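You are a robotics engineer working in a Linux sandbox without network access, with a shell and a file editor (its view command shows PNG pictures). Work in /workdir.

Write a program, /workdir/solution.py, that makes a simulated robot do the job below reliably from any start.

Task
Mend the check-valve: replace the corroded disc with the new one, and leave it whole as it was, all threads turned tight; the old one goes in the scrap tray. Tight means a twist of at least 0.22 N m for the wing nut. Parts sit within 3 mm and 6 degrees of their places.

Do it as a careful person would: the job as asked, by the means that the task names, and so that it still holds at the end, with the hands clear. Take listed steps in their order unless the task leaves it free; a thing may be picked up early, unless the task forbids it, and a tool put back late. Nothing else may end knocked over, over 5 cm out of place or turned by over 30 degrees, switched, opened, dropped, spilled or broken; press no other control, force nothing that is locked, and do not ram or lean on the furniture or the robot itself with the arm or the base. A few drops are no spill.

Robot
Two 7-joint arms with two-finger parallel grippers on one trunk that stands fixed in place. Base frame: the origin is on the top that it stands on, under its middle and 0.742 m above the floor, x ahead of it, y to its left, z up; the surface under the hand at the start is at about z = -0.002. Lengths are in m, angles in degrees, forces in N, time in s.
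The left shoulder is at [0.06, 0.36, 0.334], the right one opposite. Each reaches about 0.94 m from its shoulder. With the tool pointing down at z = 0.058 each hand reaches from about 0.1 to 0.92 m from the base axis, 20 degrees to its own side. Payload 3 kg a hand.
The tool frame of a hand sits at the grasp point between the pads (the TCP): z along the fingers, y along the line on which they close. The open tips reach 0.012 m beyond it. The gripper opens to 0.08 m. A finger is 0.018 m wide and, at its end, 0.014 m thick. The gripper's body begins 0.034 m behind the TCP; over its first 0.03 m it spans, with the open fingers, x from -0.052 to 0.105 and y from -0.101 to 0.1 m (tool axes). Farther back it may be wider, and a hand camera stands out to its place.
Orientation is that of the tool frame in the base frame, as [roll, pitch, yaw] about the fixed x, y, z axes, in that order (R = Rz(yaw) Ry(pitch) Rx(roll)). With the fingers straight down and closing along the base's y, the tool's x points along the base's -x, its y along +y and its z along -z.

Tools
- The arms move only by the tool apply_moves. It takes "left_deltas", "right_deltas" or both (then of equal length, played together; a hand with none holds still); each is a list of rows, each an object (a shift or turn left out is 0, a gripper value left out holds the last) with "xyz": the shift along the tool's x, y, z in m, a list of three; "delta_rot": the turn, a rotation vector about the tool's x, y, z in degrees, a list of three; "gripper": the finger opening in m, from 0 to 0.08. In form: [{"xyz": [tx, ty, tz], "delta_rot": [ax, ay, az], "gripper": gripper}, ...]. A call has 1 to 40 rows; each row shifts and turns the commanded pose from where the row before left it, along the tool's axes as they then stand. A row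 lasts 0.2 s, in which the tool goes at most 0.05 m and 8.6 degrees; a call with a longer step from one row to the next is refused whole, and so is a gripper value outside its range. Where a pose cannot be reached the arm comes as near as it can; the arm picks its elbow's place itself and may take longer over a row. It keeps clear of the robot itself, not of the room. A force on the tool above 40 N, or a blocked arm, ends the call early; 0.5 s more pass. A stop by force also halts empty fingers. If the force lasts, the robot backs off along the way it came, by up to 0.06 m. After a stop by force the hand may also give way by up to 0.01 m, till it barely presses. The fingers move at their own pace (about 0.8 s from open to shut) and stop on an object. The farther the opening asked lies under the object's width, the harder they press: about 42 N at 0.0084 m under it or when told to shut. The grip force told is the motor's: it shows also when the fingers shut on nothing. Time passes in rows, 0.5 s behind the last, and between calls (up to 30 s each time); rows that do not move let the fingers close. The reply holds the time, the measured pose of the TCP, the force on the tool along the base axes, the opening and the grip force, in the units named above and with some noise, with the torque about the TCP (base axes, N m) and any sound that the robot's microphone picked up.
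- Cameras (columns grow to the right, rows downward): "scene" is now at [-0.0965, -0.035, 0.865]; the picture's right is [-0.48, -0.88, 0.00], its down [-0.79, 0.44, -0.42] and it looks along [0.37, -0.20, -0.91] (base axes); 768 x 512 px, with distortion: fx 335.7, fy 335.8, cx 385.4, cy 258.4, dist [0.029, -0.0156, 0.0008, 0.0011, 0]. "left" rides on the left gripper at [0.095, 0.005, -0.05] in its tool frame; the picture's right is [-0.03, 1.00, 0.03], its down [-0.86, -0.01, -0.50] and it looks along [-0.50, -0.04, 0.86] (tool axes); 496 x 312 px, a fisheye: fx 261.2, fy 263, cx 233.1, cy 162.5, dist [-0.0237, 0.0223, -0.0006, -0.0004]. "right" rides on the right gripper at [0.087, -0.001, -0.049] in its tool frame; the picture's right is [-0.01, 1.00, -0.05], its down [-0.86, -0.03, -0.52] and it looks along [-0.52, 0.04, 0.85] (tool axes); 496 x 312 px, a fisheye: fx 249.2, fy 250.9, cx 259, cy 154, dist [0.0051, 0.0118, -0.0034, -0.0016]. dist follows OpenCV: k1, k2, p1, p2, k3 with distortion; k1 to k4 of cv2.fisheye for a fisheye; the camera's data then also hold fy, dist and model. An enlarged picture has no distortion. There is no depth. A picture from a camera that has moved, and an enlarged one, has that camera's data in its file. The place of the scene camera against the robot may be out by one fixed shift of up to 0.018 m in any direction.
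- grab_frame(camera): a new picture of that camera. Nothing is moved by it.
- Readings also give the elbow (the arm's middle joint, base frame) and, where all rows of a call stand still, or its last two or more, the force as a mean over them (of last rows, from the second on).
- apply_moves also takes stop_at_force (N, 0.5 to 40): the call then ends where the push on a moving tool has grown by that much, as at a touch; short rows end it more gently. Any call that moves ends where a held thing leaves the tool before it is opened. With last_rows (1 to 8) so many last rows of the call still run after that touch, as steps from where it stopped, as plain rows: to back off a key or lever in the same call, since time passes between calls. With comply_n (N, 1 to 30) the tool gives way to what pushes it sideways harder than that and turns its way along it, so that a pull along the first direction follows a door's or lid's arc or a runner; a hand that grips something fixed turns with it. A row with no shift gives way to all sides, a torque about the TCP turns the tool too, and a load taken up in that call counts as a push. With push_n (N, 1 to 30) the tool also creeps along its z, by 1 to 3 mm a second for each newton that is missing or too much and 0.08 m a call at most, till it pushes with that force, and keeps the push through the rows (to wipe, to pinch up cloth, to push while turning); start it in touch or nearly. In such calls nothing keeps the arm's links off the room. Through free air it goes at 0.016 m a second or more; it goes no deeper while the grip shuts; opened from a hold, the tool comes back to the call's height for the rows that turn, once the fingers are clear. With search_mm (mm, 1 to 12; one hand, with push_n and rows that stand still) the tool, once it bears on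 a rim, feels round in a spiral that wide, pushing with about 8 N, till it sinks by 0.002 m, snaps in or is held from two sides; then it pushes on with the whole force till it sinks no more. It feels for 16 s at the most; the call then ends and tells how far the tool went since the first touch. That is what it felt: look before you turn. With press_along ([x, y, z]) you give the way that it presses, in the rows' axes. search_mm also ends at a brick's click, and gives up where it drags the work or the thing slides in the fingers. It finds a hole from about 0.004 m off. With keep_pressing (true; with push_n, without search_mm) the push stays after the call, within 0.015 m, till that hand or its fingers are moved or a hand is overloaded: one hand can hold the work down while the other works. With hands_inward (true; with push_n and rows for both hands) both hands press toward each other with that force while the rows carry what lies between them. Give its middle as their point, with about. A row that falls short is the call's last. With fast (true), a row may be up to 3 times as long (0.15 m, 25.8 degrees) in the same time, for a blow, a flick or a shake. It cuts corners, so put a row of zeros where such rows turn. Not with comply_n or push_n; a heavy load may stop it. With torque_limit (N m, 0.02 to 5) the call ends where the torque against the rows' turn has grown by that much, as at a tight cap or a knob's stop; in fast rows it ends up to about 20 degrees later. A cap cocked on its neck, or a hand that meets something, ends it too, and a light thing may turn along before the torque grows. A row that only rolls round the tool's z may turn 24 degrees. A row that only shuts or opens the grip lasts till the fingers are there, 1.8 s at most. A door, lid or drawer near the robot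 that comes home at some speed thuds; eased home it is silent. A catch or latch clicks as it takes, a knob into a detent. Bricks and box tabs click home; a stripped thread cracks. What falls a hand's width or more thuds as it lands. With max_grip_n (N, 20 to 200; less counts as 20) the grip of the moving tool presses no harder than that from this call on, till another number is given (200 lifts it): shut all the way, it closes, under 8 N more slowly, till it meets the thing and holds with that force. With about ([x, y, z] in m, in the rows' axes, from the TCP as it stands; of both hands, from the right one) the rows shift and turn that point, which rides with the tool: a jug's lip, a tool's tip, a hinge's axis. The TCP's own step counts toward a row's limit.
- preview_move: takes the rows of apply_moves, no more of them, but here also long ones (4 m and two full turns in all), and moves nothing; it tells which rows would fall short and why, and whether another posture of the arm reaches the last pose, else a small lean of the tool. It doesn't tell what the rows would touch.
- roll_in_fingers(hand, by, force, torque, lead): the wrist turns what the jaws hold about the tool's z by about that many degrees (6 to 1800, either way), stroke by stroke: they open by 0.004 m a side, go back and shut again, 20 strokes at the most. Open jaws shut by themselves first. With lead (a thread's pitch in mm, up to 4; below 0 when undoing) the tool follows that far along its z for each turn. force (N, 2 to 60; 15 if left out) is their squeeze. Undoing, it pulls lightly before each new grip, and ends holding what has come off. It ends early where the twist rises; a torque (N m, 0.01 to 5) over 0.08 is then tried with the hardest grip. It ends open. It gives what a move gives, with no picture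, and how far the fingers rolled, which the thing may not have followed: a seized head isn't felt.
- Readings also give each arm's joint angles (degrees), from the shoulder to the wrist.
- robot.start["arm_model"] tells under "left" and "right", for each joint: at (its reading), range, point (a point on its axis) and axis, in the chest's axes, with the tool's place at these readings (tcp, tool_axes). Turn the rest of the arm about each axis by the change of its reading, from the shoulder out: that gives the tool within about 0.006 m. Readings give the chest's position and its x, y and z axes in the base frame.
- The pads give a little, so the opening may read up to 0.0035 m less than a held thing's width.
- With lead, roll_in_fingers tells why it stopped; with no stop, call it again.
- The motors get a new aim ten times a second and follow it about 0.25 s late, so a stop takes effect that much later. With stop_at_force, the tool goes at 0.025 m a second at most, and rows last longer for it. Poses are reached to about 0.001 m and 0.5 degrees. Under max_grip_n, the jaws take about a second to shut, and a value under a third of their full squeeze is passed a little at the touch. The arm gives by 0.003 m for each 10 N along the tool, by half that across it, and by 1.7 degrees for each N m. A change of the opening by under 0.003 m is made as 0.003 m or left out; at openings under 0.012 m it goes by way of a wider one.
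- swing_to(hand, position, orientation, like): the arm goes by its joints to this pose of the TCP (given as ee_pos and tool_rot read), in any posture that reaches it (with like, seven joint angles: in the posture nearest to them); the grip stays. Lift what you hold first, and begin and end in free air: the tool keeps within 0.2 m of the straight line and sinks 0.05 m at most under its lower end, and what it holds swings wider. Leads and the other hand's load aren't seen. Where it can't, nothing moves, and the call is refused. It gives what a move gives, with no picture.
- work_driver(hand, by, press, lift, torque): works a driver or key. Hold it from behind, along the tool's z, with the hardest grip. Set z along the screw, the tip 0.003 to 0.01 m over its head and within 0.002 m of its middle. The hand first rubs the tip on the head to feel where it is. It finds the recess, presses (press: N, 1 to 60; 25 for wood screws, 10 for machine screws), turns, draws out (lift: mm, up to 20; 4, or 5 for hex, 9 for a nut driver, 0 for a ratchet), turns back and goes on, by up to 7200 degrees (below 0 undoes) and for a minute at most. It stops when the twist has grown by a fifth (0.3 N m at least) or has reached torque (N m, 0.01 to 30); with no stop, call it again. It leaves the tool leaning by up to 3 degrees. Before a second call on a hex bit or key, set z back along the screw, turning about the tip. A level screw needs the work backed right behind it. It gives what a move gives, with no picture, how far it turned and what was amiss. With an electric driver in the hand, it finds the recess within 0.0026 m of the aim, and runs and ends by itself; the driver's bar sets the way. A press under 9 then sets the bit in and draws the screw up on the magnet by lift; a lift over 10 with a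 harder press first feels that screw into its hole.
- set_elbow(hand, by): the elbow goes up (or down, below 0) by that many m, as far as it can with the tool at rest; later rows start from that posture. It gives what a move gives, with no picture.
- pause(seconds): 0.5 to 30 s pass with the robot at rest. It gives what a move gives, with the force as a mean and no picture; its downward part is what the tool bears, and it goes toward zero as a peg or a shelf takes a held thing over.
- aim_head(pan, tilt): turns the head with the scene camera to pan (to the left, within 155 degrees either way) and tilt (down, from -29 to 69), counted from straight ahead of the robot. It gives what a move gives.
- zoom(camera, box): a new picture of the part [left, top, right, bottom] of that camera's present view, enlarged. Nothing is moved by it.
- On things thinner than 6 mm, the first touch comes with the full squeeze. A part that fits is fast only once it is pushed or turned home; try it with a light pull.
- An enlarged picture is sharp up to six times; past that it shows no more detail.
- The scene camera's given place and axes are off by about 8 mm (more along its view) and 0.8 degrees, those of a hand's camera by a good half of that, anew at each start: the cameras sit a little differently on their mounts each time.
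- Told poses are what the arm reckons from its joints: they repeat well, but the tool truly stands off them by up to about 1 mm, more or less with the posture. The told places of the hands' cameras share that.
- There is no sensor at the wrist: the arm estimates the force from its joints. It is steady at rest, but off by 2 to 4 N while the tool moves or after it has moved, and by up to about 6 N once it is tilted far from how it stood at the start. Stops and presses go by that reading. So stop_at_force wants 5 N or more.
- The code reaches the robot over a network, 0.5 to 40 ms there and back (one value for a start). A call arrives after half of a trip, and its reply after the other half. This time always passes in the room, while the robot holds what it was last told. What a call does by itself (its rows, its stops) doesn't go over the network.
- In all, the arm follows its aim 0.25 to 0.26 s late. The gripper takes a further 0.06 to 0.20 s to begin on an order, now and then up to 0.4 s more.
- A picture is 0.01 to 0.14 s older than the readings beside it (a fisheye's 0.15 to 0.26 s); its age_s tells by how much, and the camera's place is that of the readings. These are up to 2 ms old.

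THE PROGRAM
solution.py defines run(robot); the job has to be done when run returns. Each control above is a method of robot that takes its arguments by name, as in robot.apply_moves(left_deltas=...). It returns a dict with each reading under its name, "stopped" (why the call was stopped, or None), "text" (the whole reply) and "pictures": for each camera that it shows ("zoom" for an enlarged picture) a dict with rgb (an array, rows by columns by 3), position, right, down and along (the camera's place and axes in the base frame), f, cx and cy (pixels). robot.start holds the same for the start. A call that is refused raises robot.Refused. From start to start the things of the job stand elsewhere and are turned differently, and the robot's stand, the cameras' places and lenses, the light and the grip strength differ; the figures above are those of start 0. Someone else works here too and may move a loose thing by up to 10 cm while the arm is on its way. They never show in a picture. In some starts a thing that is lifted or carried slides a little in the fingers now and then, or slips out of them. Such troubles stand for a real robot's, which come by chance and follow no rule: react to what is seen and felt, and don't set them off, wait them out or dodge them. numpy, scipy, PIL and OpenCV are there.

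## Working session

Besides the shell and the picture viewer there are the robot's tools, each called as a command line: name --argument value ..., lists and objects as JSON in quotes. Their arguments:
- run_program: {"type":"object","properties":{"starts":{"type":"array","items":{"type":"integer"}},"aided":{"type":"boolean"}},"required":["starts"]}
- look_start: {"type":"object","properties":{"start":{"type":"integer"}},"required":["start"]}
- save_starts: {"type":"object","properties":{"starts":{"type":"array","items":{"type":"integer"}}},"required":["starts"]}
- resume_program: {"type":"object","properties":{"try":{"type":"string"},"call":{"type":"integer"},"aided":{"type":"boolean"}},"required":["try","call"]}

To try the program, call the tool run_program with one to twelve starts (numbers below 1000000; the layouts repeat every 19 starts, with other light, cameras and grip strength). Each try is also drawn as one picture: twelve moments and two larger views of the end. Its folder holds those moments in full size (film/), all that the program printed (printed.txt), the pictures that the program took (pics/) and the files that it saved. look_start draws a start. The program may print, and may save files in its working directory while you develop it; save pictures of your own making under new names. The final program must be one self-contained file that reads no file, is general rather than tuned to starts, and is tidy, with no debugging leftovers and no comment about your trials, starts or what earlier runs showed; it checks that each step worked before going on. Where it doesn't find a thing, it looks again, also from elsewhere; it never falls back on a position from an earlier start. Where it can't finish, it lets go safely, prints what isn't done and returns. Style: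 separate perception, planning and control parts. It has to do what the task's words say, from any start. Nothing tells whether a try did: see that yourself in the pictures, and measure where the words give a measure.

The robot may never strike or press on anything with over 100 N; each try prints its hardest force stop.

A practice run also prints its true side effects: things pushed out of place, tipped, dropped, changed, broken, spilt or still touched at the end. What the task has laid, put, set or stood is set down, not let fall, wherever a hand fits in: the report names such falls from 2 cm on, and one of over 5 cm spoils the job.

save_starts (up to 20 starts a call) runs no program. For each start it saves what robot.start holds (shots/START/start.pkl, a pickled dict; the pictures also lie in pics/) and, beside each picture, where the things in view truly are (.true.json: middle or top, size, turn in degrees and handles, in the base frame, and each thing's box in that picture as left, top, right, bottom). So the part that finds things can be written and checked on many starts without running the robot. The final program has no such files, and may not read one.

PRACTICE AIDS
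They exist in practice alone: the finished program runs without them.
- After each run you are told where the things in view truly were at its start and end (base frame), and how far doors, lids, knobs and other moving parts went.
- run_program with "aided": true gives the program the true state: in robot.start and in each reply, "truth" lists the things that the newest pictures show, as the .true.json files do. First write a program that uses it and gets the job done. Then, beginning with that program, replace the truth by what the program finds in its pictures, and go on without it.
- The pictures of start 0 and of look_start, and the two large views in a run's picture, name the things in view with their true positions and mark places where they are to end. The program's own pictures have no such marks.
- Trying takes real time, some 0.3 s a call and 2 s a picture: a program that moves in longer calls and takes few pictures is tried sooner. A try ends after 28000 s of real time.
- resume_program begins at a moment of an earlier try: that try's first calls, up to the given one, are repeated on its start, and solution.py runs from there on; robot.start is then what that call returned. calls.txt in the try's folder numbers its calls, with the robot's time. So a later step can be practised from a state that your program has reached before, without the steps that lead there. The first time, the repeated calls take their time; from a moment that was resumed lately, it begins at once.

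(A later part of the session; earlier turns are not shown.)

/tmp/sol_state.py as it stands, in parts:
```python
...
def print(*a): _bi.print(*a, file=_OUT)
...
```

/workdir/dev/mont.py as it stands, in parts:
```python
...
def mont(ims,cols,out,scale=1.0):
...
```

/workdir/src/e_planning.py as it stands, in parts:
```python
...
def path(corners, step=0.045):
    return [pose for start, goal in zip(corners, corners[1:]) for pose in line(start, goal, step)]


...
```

View /workdir/runs/064_start77/film.png

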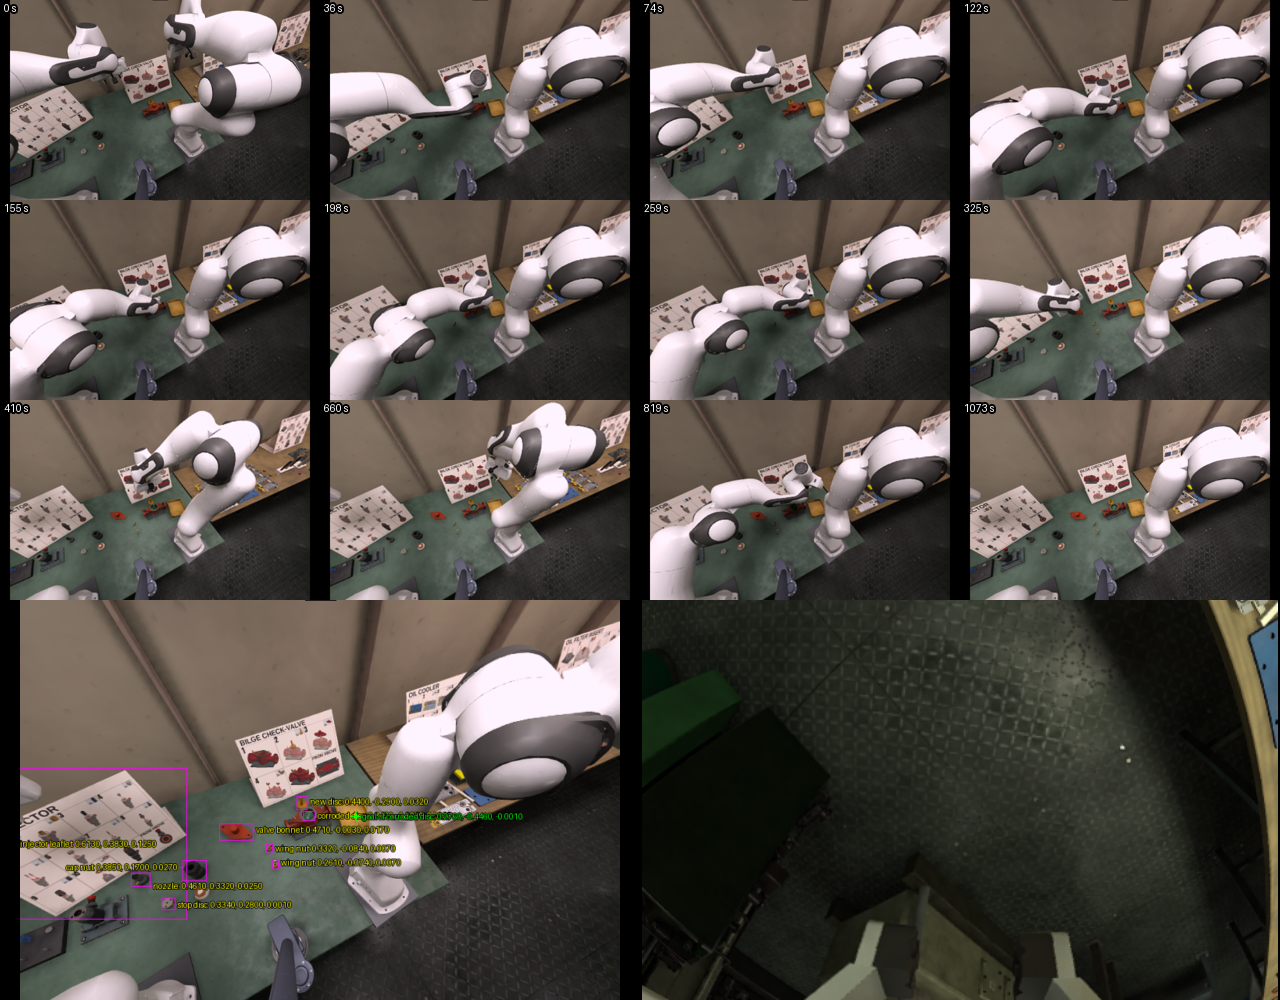

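```bash
cd /workdir && ls runs/064_start77 runs/064_start77/film && ls runs/064_start77/pics | wc -l && sed -n 110,215p runs/064_start77/calls.txt | cut -c1-200
```

```text
runs/064_start77:
calls.txt
film
film.png
pics
printed.txt
solution.py

runs/064_start77/film:
00_0s.png
01_36s.png
02_74s.png
03_122s.png
04_155s.png
05_198s.png
06_259s.png
07_325s.png
08_410s.png
09_660s.png
10_819s.png
11_1073s.png
198
110 262.2 s apply_moves
111 267.6 s apply_moves
112 269.9 s apply_moves
113 270.7 s apply_moves
114 275.5 s apply_moves
115 277.8 s apply_moves
116 278.6 s apply_moves
117 284.2 s apply_moves
118 286.5 s apply_moves
119 287.3 s apply_moves
120 292.5 s apply_moves
121 294.8 s apply_moves
122 295.6 s apply_moves
123 297.1 s apply_moves
124 297.2 s zoom
125 301.2 s apply_moves
126 301.2 s zoom
127 303.5 s apply_moves
128 303.5 s zoom
129 307.6 s apply_moves
130 308.8 s apply_moves
131 310.5 s apply_moves
132 310.5 s zoom
133 315.2 s apply_moves
134 315.3 s zoom
135 317.9 s apply_moves
136 319.3 s apply_moves
137 321.3 s apply_moves
138 321.3 s zoom
139 325.5 s apply_moves
140 325.5 s zoom
141 327.7 s apply_moves
142 327.8 s zoom
143 331.5 s apply_moves
144 332.8 s apply_moves
145 334.8 s apply_moves
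146 334.8 s zoom
147 342.5 s apply_moves
148 343.3 s swing_to
149 345.3 s swing_to
150 350.0 s swing_to
151 358.3 s apply_moves
152 358.4 s zoom
153 361.5 s apply_moves
154 361.6 s zoom
155 361.6 s zoom
156 364.8 s apply_moves
157 364.9 s zoom
158 364.9 s zoom
159 369.9 s apply_moves
160 370.0 s zoom
161 374.6 s apply_moves
162 374.6 s zoom
163 374.7 s zoom
164 381.2 s apply_moves
165 381.2 s zoom
166 383.6 s apply_moves
167 385.0 s apply_moves
168 386.9 s apply_moves
169 388.2 s apply_moves
170 391.8 s apply_moves
171 391.8 s zoom
172 394.8 s apply_moves
173 394.8 s zoom
174 400.3 s apply_moves
175 400.3 s zoom
176 409.5 s apply_moves
177 409.6 s zoom
178 413.8 s apply_moves
179 413.8 s zoom
180 413.9 s zoom
181 417.2 s apply_moves
182 417.3 s zoom
183 451.0 s apply_moves
184 451.1 s zoom
185 457.1 s apply_moves
186 457.1 s zoom
187 472.8 s apply_moves
188 472.8 s zoom
189 494.9 s apply_moves
190 494.9 s zoom
191 511.2 s apply_moves
192 511.2 s zoom
193 513.3 s apply_moves
194 514.8 s apply_moves
195 516.2 s apply_moves
196 517.9 s apply_moves
197 523.7 s apply_moves
198 523.8 s zoom
199 527.6 s apply_moves
200 527.6 s zoom
201 531.4 s apply_moves
202 531.4 s zoom
203 568.2 s apply_moves
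204 568.3 s zoom
205 589.3 s apply_moves
206 589.4 s zoom
207 625.1 s apply_moves
208 625.2 s zoom
209 640.1 s apply_moves
210 640.2 s zoom
211 642.2 s apply_moves
212 643.8 s apply_moves
213 645.1 s apply_moves
214 646.9 s apply_moves
215 651.2 s apply_moves
```

```bash
cd /workdir && ls runs/064_start77/pics | grep png | tr '\n' ' '; echo; cat dev/mont.py; sed -n 215,290p runs/064_start77/calls.txt | tr '\n' ';'
```

```text
000_left.png 000_right.png 000_scene.png 006_zoom.png 007_zoom.png 010_zoom.png 012_zoom.png 013_zoom.png 016_zoom.png 018_zoom.png 021_zoom.png 022_zoom.png 024_zoom.png 027_zoom.png 029_zoom.png 032_zoom.png 035_zoom.png 036_zoom.png 038_zoom.png 041_zoom.png 042_zoom.png 045_zoom.png 054_zoom.png 095_zoom.png 097_zoom.png 100_zoom.png 104_zoom.png 107_zoom.png 115_zoom.png 152_zoom.png 154_zoom.png 156_zoom.png 161_zoom.png 163_zoom.png 167_zoom.png 170_zoom.png 172_zoom.png 176_zoom.png 183_zoom.png 186_zoom.png 187_zoom.png 189_zoom.png 190_zoom.png 192_zoom.png 194_zoom.png 195_zoom.png 198_zoom.png 204_zoom.png 206_zoom.png 208_zoom.png 211_zoom.png 213_zoom.png 214_zoom.png 216_zoom.png 219_zoom.png 221_zoom.png 223_zoom.png 226_zoom.png 228_zoom.png 235_zoom.png 237_zoom.png 239_zoom.png 242_zoom.png 244_zoom.png 247_zoom.png 249_zoom.png 255_zoom.png 257_zoom.png 260_zoom.png 267_zoom.png 269_zoom.png 271_zoom.png 273_zoom.png 275_zoom.png 276_zoom.png 278_zoom.png 281_zoom.png 282_zoom.png 284_zoom.png 286_zoom.png 289_zoom.png 291_zoom.png 293_zoom.png 296_zoom.png 298_zoom.png 300_zoom.png 302_zoom.png 305_zoom.png 307_zoom.png 309_zoom.png 311_zoom.png 313_zoom.png 316_zoom.png 318_zoom.png 320_zoom.png 322_zoom.png 325_zoom.png 327_zoom.png 329_zoom.png 
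import sys,cv2,numpy as np
def mont(ims,cols,out,scale=1.0):
    ims=[cv2.imread(i) if isinstance(i,str) else i for i in ims]
    if scale!=1: ims=[cv2.resize(i,None,fx=scale,fy=scale,interpolation=cv2.INTER_AREA if scale<1 else cv2.INTER_CUBIC) for i in ims]
    h=max(i.shape[0] for i in ims);w=max(i.shape[1] for i in ims)
    rows=(len(ims)+cols-1)//cols
    M=np.zeros((rows*h,cols*w,3),np.uint8)
    for k,i in enumerate(ims):
        if i.ndim==2: i=cv2.cvtColor(i,cv2.COLOR_GRAY2BGR)
        M[k//cols*h:k//cols*h+i.shape[0],k%cols*w:k%cols*w+i.shape[1]]=i
    cv2.imwrite(out,M)
if __name__=='__main__': mont(sys.argv[3:],int(sys.argv[1]),'/workdir/pics/v.png',float(sys.argv[2]))
215 651.2 s apply_moves;216 651.3 s zoom;217 654.2 s apply_moves;218 654.3 s zoom;219 659.7 s apply_moves;220 659.7 s zoom;221 692.8 s apply_moves;222 694.3 s swing_to;223 697.4 s swing_to;224 700.0 s swing_to;225 704.6 s apply_moves;226 704.6 s zoom;227 708.6 s apply_moves;228 708.6 s zoom;229 711.2 s apply_moves;230 711.3 s zoom;231 715.9 s apply_moves;232 715.9 s zoom;233 725.6 s apply_moves;234 725.6 s zoom;235 725.7 s zoom;236 729.9 s apply_moves;237 729.9 s zoom;238 734.9 s apply_moves;239 735.0 s zoom;240 735.0 s zoom;241 768.6 s apply_moves;242 768.6 s zoom;243 771.2 s apply_moves;244 771.3 s zoom;245 775.9 s apply_moves;246 775.9 s zoom;247 811.3 s apply_moves;248 811.3 s zoom;249 813.9 s apply_moves;250 813.9 s zoom;251 818.5 s apply_moves;252 818.6 s zoom;253 853.9 s apply_moves;254 854.0 s zoom;255 856.6 s apply_moves;256 856.6 s zoom;257 861.2 s apply_moves;258 861.3 s zoom;259 896.6 s apply_moves;260 896.7 s zoom;261 899.3 s apply_moves;262 899.3 s zoom;263 903.9 s apply_moves;264 904.0 s zoom;265 939.3 s apply_moves;266 939.4 s zoom;267 942.0 s apply_moves;268 942.0 s zoom;269 946.6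 s apply_moves;270 946.6 s zoom;271 982.0 s apply_moves;272 982.0 s zoom;273 984.6 s apply_moves;274 984.7 s zoom;275 989.3 s apply_moves;276 989.3 s zoom;277 1024.7 s apply_moves;278 1024.7 s zoom;279 1027.3 s apply_moves;280 1027.3 s zoom;281 1032.0 s apply_moves;282 1032.0 s zoom;283 1069.4 s apply_moves;284 1071.2 s swing_to;285 1073.4 s swing_to;
```

```bash
cd /workdir && cat src/e_planning.py
```

```text
from d_finding import *
# ---------------------------------------------------------------------------
# Planning: reach, clearance, routes, viewpoints and grasps
# ---------------------------------------------------------------------------

SHUT, AJAR, WIDE = 0.0, 0.03, 0.08
LOW, HIGH = 0.1, 0.36
BERTH, FREE_AIR, LIFT = 15 * MM, 12 * MM, 3 * MM
CAMERA_SLANT = 30
NEAR_SIGHTS = [(0.19, 30), (0.2, 0), (0.22, 45)]
FAR_SIGHTS = [(0.33, 0), (0.33, 30)]

# gap: kept by the hand's body; wary: of unknown things too; bent, stretched: shoulder to wrist; spin: kept spare
Leeway = namedtuple("Leeway", "gap wary bent stretched spin")
LEEWAYS = [Leeway(12 * MM, True, 0.23, 0.69, 30), Leeway(5 * MM, True, 0.213, 0.703, 30),
           Leeway(5 * MM, False, 0.213, 0.703, 20), Leeway(1 * MM, False, 0.18, 0.714, 12)]
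# hold: the part's pose in the tool's frame
Load = namedtuple("Load", "part hold")
Grasp = namedtuple("Grasp", "tool opening")


def leeways_for(part):
    """Standing a part up takes all the lean that the hand can have near the bench."""
    return LEEWAYS if part.upright else LEEWAYS[1:]


def down(yaw, lean=0.0):
    """Tool axes with the fingers down, x towards yaw, and the camera's side raised by lean."""
    return (turn([0, 0, yaw]) @ turn([180, 0, 0]) @ turn([0, lean, 0])).R


def line(start, goal, step=0.04):
    count = int(max(np.linalg.norm(goal.p - start.p) / step, np.linalg.norm(start.rotvec_to(goal)) / 8.4)) + 1
    return [start.towards(goal, (i + 1) / count) for i in range(count)]


def path(corners, step=0.045):
    return [pose for start, goal in zip(corners, corners[1:]) for pose in line(start, goal, step)]


def roll(start, angle, step=23.0):
    count = int(abs(angle) / step) + 1
    return [start @ turn(angle * (i + 1) / count * Z) for i in range(count)]


class Reach:
    """An arm's kinematics with its elbow up. The spin is the last joint's turn about the tool's z."""

    def __init__(self, model, chest):
        points, axes, z = chest(model["point"]), np.array(model["axis"]), np.array(model["tool_axes"][2])
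        self.shoulder, elbow, wrist = points[[1, 3, 4]]
        self.upper, self.fore = np.linalg.norm(elbow - self.shoulder), np.linalg.norm(wrist - elbow)
        self.swing_sense = np.sign(axes[0][2])
        self.crook = abs(wrap(angle_between(axes[4], wrist - elbow), 180))
        hand = chest(model["tcp"]) - wrist
        self.length, self.offset = hand @ z, np.linalg.norm(np.cross(hand, z))
        spins = np.sign(axes[6] @ z) * np.array(model["range"][6])
        self.middle_spin, self.most_spin = spins.mean(), np.ptp(spins) / 2

    def posture(self, tool):
        """The elbow, the wrist, and the way from the wrist out to the tool's axis."""
        z = tool.R[:, 2]
        forearm = unit((tool.p - self.length * z - self.shoulder) * [1, 1, 0])
        outward = unit(forearm - (forearm @ z) * z)
        for _ in range(4):
            out = unit(forearm - (forearm @ z) * z + max(0.3 - forearm @ outward, 0) * outward)
            wrist = tool.p - self.length * z - self.offset * out
            span, along = np.linalg.norm(wrist - self.shoulder), unit(wrist - self.shoulder)
            up = unit(Z - along[2] * along)
            near = np.clip((self.upper ** 2 - self.fore ** 2 + span ** 2) / (2 * span), -self.upper, self.upper)
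            rise = np.sqrt(self.upper ** 2 - near ** 2)
            dip = np.arctan2(rise, span - near) + np.radians(self.crook)
            forearm = np.cos(dip) * along - np.sin(dip) * up
        return self.shoulder + near * along + rise * up, wrist, out

    def spin(self, tool):
        """The spin, counted from the middle of its range."""
        return wrap(-heading(-self.posture(tool)[2] @ tool.R) - self.middle_spin)

    def reaches(self, tool, leeway):
        elbow, wrist, out = self.posture(tool)
        outward = unit((wrist - self.shoulder) * [1, 1, 0])
        nearest = wrist if wrist[2] > self.shoulder[2] else [*wrist[:2], self.shoulder[2]]
        return (np.linalg.norm(nearest - self.shoulder) > leeway.bent
                and np.linalg.norm(wrist - self.shoulder) < leeway.stretched
                and out @ unit(wrist - elbow) > -0.05 and abs(out @ np.cross(Z, outward)) < 0.6
                and abs(self.spin(tool)) < self.most_spin - leeway.spin)

    def span(self, tool):
        return np.linalg.norm(self.posture(tool)[1] - self.shoulder)

    def raised(self, tool, height):
        """The tool at that height, drawn in as far as the arm's length asks."""
        longest = max(self.span(tool) + 3 * MM, LEEWAYS[0].stretched)
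        tool = tool.shifted((height - tool.p[2]) * Z)
        while self.span(tool) > longest:
            tool = tool.shifted(5 * MM * unit((self.shoulder - tool.p) * [1, 1, 0]))
        return tool

    def unfolded(self, tool):
        """The tool moved out as far as the elbow's limit asks."""
        outward = unit((tool.p - self.shoulder) * [1, 1, 0])
        while self.span(tool) < LEEWAYS[1].bent:
            tool = tool.shifted(5 * MM * outward)
        return tool

    def plain(self, bearing, radius):
        """The pose high over the bench in which the arm points to the bearing without any twist."""
        return Pose(standing([*self.shoulder[:2], HIGH + 0.04], bearing)(radius * X), down(bearing + 180))

    def arc(self, start, goal):
        """Poses round the shoulder from start to goal, with the spin kept within its range."""
        spins = [self.spin(start), self.spin(goal)]
        before, after = (pose @ turn(-spin * Z) for pose, spin in zip((start, goal), spins))
        ends = np.array([[heading(pose.p - self.shoulder), flat_distance(pose.p, self.shoulder), pose.p[2], spin]
                         for pose, spin in zip((start, goal), spins)])

        def at(share):
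            bearing, radius, z, spin = ends[0] + share * (ends[1] - ends[0])
            place = standing([*self.shoulder[:2], z], bearing)(radius * X)
            return Pose(place, (before.towards(after, share) @ turn(spin * Z)).R)

        marks = [at(share) for share in np.linspace(0, 1, 5)]
        count = int(4 * max(max(np.linalg.norm(b.p - a.p) / 0.04, np.linalg.norm(a.rotvec_to(b)) / 8)
                            for a, b in zip(marks, marks[1:]))) + 1
        return [at((i + 1) / count) for i in range(count)]


class Planner:
    """Chooses poses and routes for one arm."""

    def __init__(self, world, reach):
        self.world, self.reach = world, reach
        self.own = first(t for t in world.stands if t.shape is SHOULDER and t.comes_near(reach.shoulder[None], 0))
        self.berth, self.unreached = BERTH, []

    def bulk(self, tool):
        return [Thing(PALM, tool), Thing(WRIST, Pose(self.reach.posture(tool)[1]))]

    def clear(self, things, gap, wary, without=()):
        for thing in things:
            points = thing.placed(thing.shape.points)
            low = self.world.map.clearance(points) if wary and self.world.map else thing.foot - self.world.table
            if low < gap or points[:, 0].max() > self.world.back + 1 * MM:
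                return False
            if any(thing.touches(other, gap) for other in self.world.things(*without, self.own)):
                return False
        return True

    def fits(self, tool, leeway, without=()):
        """Whether the arm reaches the pose and the hand's body has room there."""
        if leeway.wary and any(Pose([*tool.p[:2], goal.p[2]], tool.R).near(goal, 0.04, 25) for goal in self.unreached):
            return False
        return self.reach.reaches(tool, leeway) and self.clear(self.bulk(tool), leeway.gap, leeway.wary, without)

    def allows(self, tool, opening, leeway, finger_gap=0.3 * MM, without=()):
        return self.fits(tool, leeway, without) and self.clear(fingers(tool, opening), finger_gap, leeway.wary, without)

    def passes(self, tool, opening, load, gap, wary):
        things = whole_hand(tool, opening) + ([load.part.at(tool @ load.hold)] if load else [])
        return self.clear(things, gap, wary, self.world.stands + ([load.part] if load else []))

    def above(self, tool, opening, load=None):
        """The lowest pose straight above the given one that is in free air."""
        for rise in np.arange(0.025, 0.15, 0.005):
            if self.passes(tool.shifted(rise * Z), opening, load, FREE_AIR, False):
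                break
        return tool.shifted(rise * Z)

    def route(self, start, goal, opening, load=None):
        """Up, across at the lowest clear height, and down."""
        lowest = self.world.table + LOW * (flat_distance(start.p, goal.p) > 0.02)
        for height in np.arange(max(start.p[2], goal.p[2], lowest), 1.0, 0.02):
            over_start, over_goal = (self.reach.raised(pose, height) for pose in (start, goal))
            across = [over_start, *map(self.in_bounds, self.reach.arc(over_start, over_goal)[:-1]), over_goal]
            if height > HIGH or all(self.passes(tool, opening, load, 10 * MM, True) for tool in path(across, 0.015)):
                corners = [start, over_start, *across, over_goal, goal]
                corners = [start, *map(self.in_bounds, path(corners)[:-1]), goal]
                return path(corners)

    def in_bounds(self, tool):
        """The pose moved aside until hand and wrist keep off the back wall and the robot's own parts."""
        tool = self.reach.unfolded(tool.shifted(min(self.world.back - tool(PALM.corners)[:, 0].max(), 0) * X))
        for stand in self.world.stands:
            while stand is not self.own and any(thing.touches(stand, self.berth) for thing in self.bulk(tool)):
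                tool = tool.shifted(5 * MM * unit((tool.p - stand.pose.p) * [1, 1, 0]))
        return tool

    def viewpoints(self, camera, point, sights):
        """Tool poses that aim the camera at the point; a sight is a distance and a slant from straight down."""
        eye = camera.mount @ camera.error
        aims = [(down(yaw, CAMERA_SLANT - slant), eye(distance * Z))
                for distance, slant in sights for yaw in range(0, 360, 15)]
        poses = [Pose(point - axes @ aim, axes) for axes, aim in aims]
        return [tool for tool in poses if self.allows(tool, AJAR, LEEWAYS[0]._replace(gap=0.025), 0.02)]

    def lookouts(self, camera, place, radius, count):
        """Viewpoints that between them show the most of the bench within radius of the place."""
        cells = place + np.vstack([ring(share * radius, 0.01, corners=16) for share in np.linspace(0.15, 1, 6)])
        sights = []
        for point, sight in itertools.product(place + ring(radius / 2, 0, corners=4), FAR_SIGHTS):
            for tool in self.viewpoints(camera, point, [sight]):
                eye, blinds = tool @ camera.mount, self.world.things() + fingers(tool, AJAR)
                hidden = np.any([thing.hides(cells, eye.p) for thing in blinds], axis=0)
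                sights.append((tool, eye.p, ~hidden & (unit(cells - eye.p) @ eye.R[:, 2] > 0.82)))
        need = np.ones(len(cells))
        for _ in range(count):
            if sights:
                tool, eye, seen = max(sights, key=lambda sight: sight[2] @ need)
                need[seen] *= 0.1
                sights = [sight for sight in sights if np.linalg.norm(sight[1] - eye) > 0.08]
                yield tool

    def grasps(self, part):
        """Grasps that hold an upright part by its round middle, the plainest first."""
        place, outward = part.pose(part.grip), heading(part.pose.p - self.reach.shoulder)
        if part.kind is WING_NUT:
            poses = [Pose(place, down(part.pose.yaw + yaw)) for yaw in (0, 180)]
        else:
            poses = [Pose(place, down(part.pose.yaw + yaw)) for yaw in range(0, 360, 15)]
            poses += [Pose(place, down(outward + yaw + aside, lean))
                      for yaw in (0, 180) for aside in (0, -20, 20) for lean in (-12, 12, 22, 30, 36, 42)]
        poses.sort(key=lambda tool: 8 * (180 - tool.tilt) + abs(self.reach.spin(tool)))
        return [Grasp(tool, part.opening) for tool in poses if part.upright]

    def stroke(self, nut, way):
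        """The grasp and the angle of a stroke that ends a quarter turn past the middle spin; way 1 tightens."""
        grasp = min(self.grasps(nut), key=lambda grasp: abs(way * self.reach.spin(grasp.tool) + 60))
        return grasp, way * 90 - self.reach.spin(grasp.tool)

    def can_turn(self, nut, leeway):
        grasp, angle = self.stroke(nut, 1)
        return all(self.fits(tool, leeway, [nut]) for tool in roll(grasp.tool @ turn(angle * Z), -180))

    def placing(self, part, hold, opening, targets, leeway):
        """The first of the target poses to which the tool can bring the part that it holds so."""
        for target in targets:
            if self.allows(target.shifted(LIFT * Z) @ hold.inverse(), opening, leeway, without=[part]):
                return target
        return None

    def admits(self, part, grasp, leeway):
        """Whether the hand can come straight down to the grasp."""
        tool, opening = grasp
        way = (thing for rise in range(0, 70, 10) for thing in whole_hand(tool.shifted(rise * MM * Z), opening))
        return self.allows(tool, opening, leeway, without=[part]) and self.clear(way, 0, False, self.world.stands)

    def transfer(self, part, grasps, targets, leeway):
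        """The first of the grasps with which the part can be both taken and brought to one of the targets."""
        return first(grasp for grasp in grasps if self.admits(part, grasp, leeway)
                     and self.placing(part, grasp.tool.inverse() @ part.pose, grasp.opening, targets, leeway))


def between_pads(part, hold, depths=(-6 * MM, FINGER_TIP), half_width=9 * MM):
    """The middle and the width of what lies between the pads of a part so posed in the tool's frame."""
    x, y, z = part.at(hold).placed(part.shape.points).T
    y = y[(np.abs(x) < half_width) & (z > depths[0]) & (z < depths[1])]
    return ((y.min() + y.max()) / 2, np.ptp(y)) if len(y) else (0.0, 0.0)


def settled_hold(part, tool, width):
    """The part's pose in the tool's frame once the pads, now width apart, have turned and centred it."""
    holds = [tool.turned(yaw * Z).inverse() @ part.pose for yaw in sorted(range(-48, 49, 3), key=abs)]
    hold = min(holds, key=lambda hold: max(abs(between_pads(part, hold)[1] - width), 3 * MM))
    return hold.shifted(-between_pads(part, hold)[0] * Y)


def pinch(part, tool, play):
    """The grasp at about that pose with that play on each side, or None where the pads would find no hold."""
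    hold = tool.inverse() @ part.pose
    middle, widest = between_pads(part, hold, (-6 * MM, FINGER_TIP + 1 * MM), 11 * MM)
    held, inner = between_pads(part, hold)[1], between_pads(part, hold, (-6 * MM, FINGER_TIP - 4 * MM))[1]
    tool = tool @ Pose(middle * Y)
    if inner < 4 * MM or held - inner > 3 * MM or widest + 2 * play > WIDE:
        return None
    if any(finger.touches(part, 0) for finger in fingers(tool, widest + 1 * MM)):
        return None
    return Grasp(tool, max(widest + 2 * play, 13 * MM))


def righted(part, rest):
    """The part's pose with its tilt brought down to rest, standing on the origin's level."""
    axis = part.pose.R[:, 0] if part.pose.tilt > 170 else unit(np.cross(Z, part.pose.R[:, 2]))
    pose = Pose(R=part.pose.R).turned(min(rest - part.pose.tilt, 0) * axis)
    return pose.shifted(-part.at(pose).foot * Z)


def makeshift_grasps(part, rest):
    """Grasps for a part that has fallen over or is hemmed in, with which it can be set down at the tilt rest."""
    top, floor = heading(part.pose.R[:, 2 if 30 < part.pose.tilt < 150 else 0]), part.foot + 1 * MM
    barely, amply = (righted(part, share * rest) @ part.pose.inverse() for share in (1, 0.6))
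    ranked = []
    leans = (-32, -27, -20, -10, 0, 15, 30, 40, 47, 54)
    for yaw, lean, bank in itertools.product(range(0, 360, 15), leans, range(-36, 37, 12)):
        axes = down(top + yaw, lean) @ turn(bank * X).R
        tips = min(finger.foot for finger in fingers(Pose(R=axes), part.opening))
        closing = np.abs(axes[:, 1] @ part.pose.R)
        if part.kind is WING_NUT and closing[2] > 0.55:  # a finger would wedge between the wings
            continue
        skew = angle_between(closing, closing * ([1, 1, 0] if part.shape is DISC else closing == closing.max()))
        for (rank, handle), rise, play in itertools.product(enumerate(part.kind.handles), (0, 4, 10, 20), (7, 3)):
            place = part.placed(handle * MM)
            tool = Pose([*place[:2], max(place[2], floor - tips) + rise * MM], axes)
            if Thing(PALM, barely @ tool).foot > -LIFT:
                cost = 4 * skew + abs(lean) + abs(bank) + 30 * rank + 5 * rise - 4 * play
                ranked.append((cost + 30 * (Thing(PALM, amply @ tool).foot < 0), tool, play * MM))
    return filter(None, (pinch(part, tool, play) for _, tool, play in sorted(ranked, key=lambda entry: entry[0])))


def most_varied(poses, count, present):
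    """That many of the poses, each as unlike those before it as can be."""
    def unlike(a, b):
        return np.linalg.norm(a.rotvec_to(b)) + 2 * abs(a.tilt - b.tilt) + 500 * abs(a.p[2] - b.p[2])

    chosen = [present]
    for _ in range(min(count, len(poses))):
        chosen.append(max(poses, key=lambda pose: min(unlike(pose, other) for other in chosen)))
    return chosen[1:]


def with_turns(poses, step):
    """Each of the poses at every turn about the vertical, the smallest turns first."""
    return [pose.turned(yaw * Z) for pose in poses for yaw in sorted(range(-180, 180, step), key=abs)]


def seat_targets(world, part):
    if part.kind is VALVE_BONNET:
        return [part.seat]
    return with_turns([standing(part.seat.p, part.pose.yaw)], 15)


def tray_targets(world, part):
    tray = world.tray
    room = np.maximum(tray.shape.corners.max(0) - 0.046, 0)
    places = sorted(block((0, -room[0], room[0]), (0, -room[1], room[1]), [TRAY_FLOOR]), key=np.linalg.norm)
    return with_turns([standing(tray.placed(place), part.pose.yaw) for place in places], 15)


def free_spots(world, part):
    """Spots for a part that is laid aside: near by, with room all round, and handy for both arms."""
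    cells = world.map.cells
    room = np.min([world.map.room] + [thing.distance(cells) for thing in world.things(part)], axis=0) - part.radius
    headroom = np.min([thing.distance(cells) for thing in world.things() if thing.radius > 0.2], axis=0)
    spans = np.array([np.linalg.norm(cells - t.pose.p, axis=1) for t in world.stands if t.shape is ARM_BASE])
    cost = np.linalg.norm(cells - part.pose.p, axis=1) + 0.3 * (room < 0.025)
    cost += 0.2 * np.any((spans < 0.35) | (spans > 0.75), axis=0)
    cost -= 2 * (np.minimum(room, 0.07) + np.minimum(headroom, 0.18))
    spots = []
    for cell in cells[room > 8 * MM][np.argsort(cost[room > 8 * MM])]:
        if len(spots) < 25 and all(flat_distance(cell, spot) > 0.035 for spot in spots):
            spots.append(cell)
    return spots


def bench_targets(world, part, most_tilt=180):
    """Poses on free spots: upright, else so tilted that the part falls onto its foot, else on its flank or as now."""
    rests = [*np.linspace(0, part.kind.topple, 7), part.kind.flank, 180]
    rests, spots = np.unique(np.minimum(rests, min(part.pose.tilt, most_tilt))), free_spots(world, part)
    return with_turns([righted(part, rest).shifted(spot) for rest in rests for spot in spots], 45)
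```

```bash
cd /workdir && python3 - <<'E'
import glob,cv2,sys
sys.path.insert(0,'dev')
from mont import mont
calls=[l.split() for l in open('runs/064_start77/calls.txt') if 'zoom' in l]
pics=sorted(glob.glob('runs/064_start77/pics/*_zoom.png'))
print(len(calls),len(pics))
ims=[]
for c,p in zip(calls,pics):
    if 160<=int(c[0])<=222:
        im=cv2.imread(p); im=cv2.resize(im,(300,int(300*im.shape[0]/im.shape[1])))
        cv2.putText(im,c[0]+' '+p[-12:-9],(4,16),0,0.55,(0,255,255),2); ims.append(im)
mont(ims,5,'pics/v.png')
E
```

```text
96 96
```

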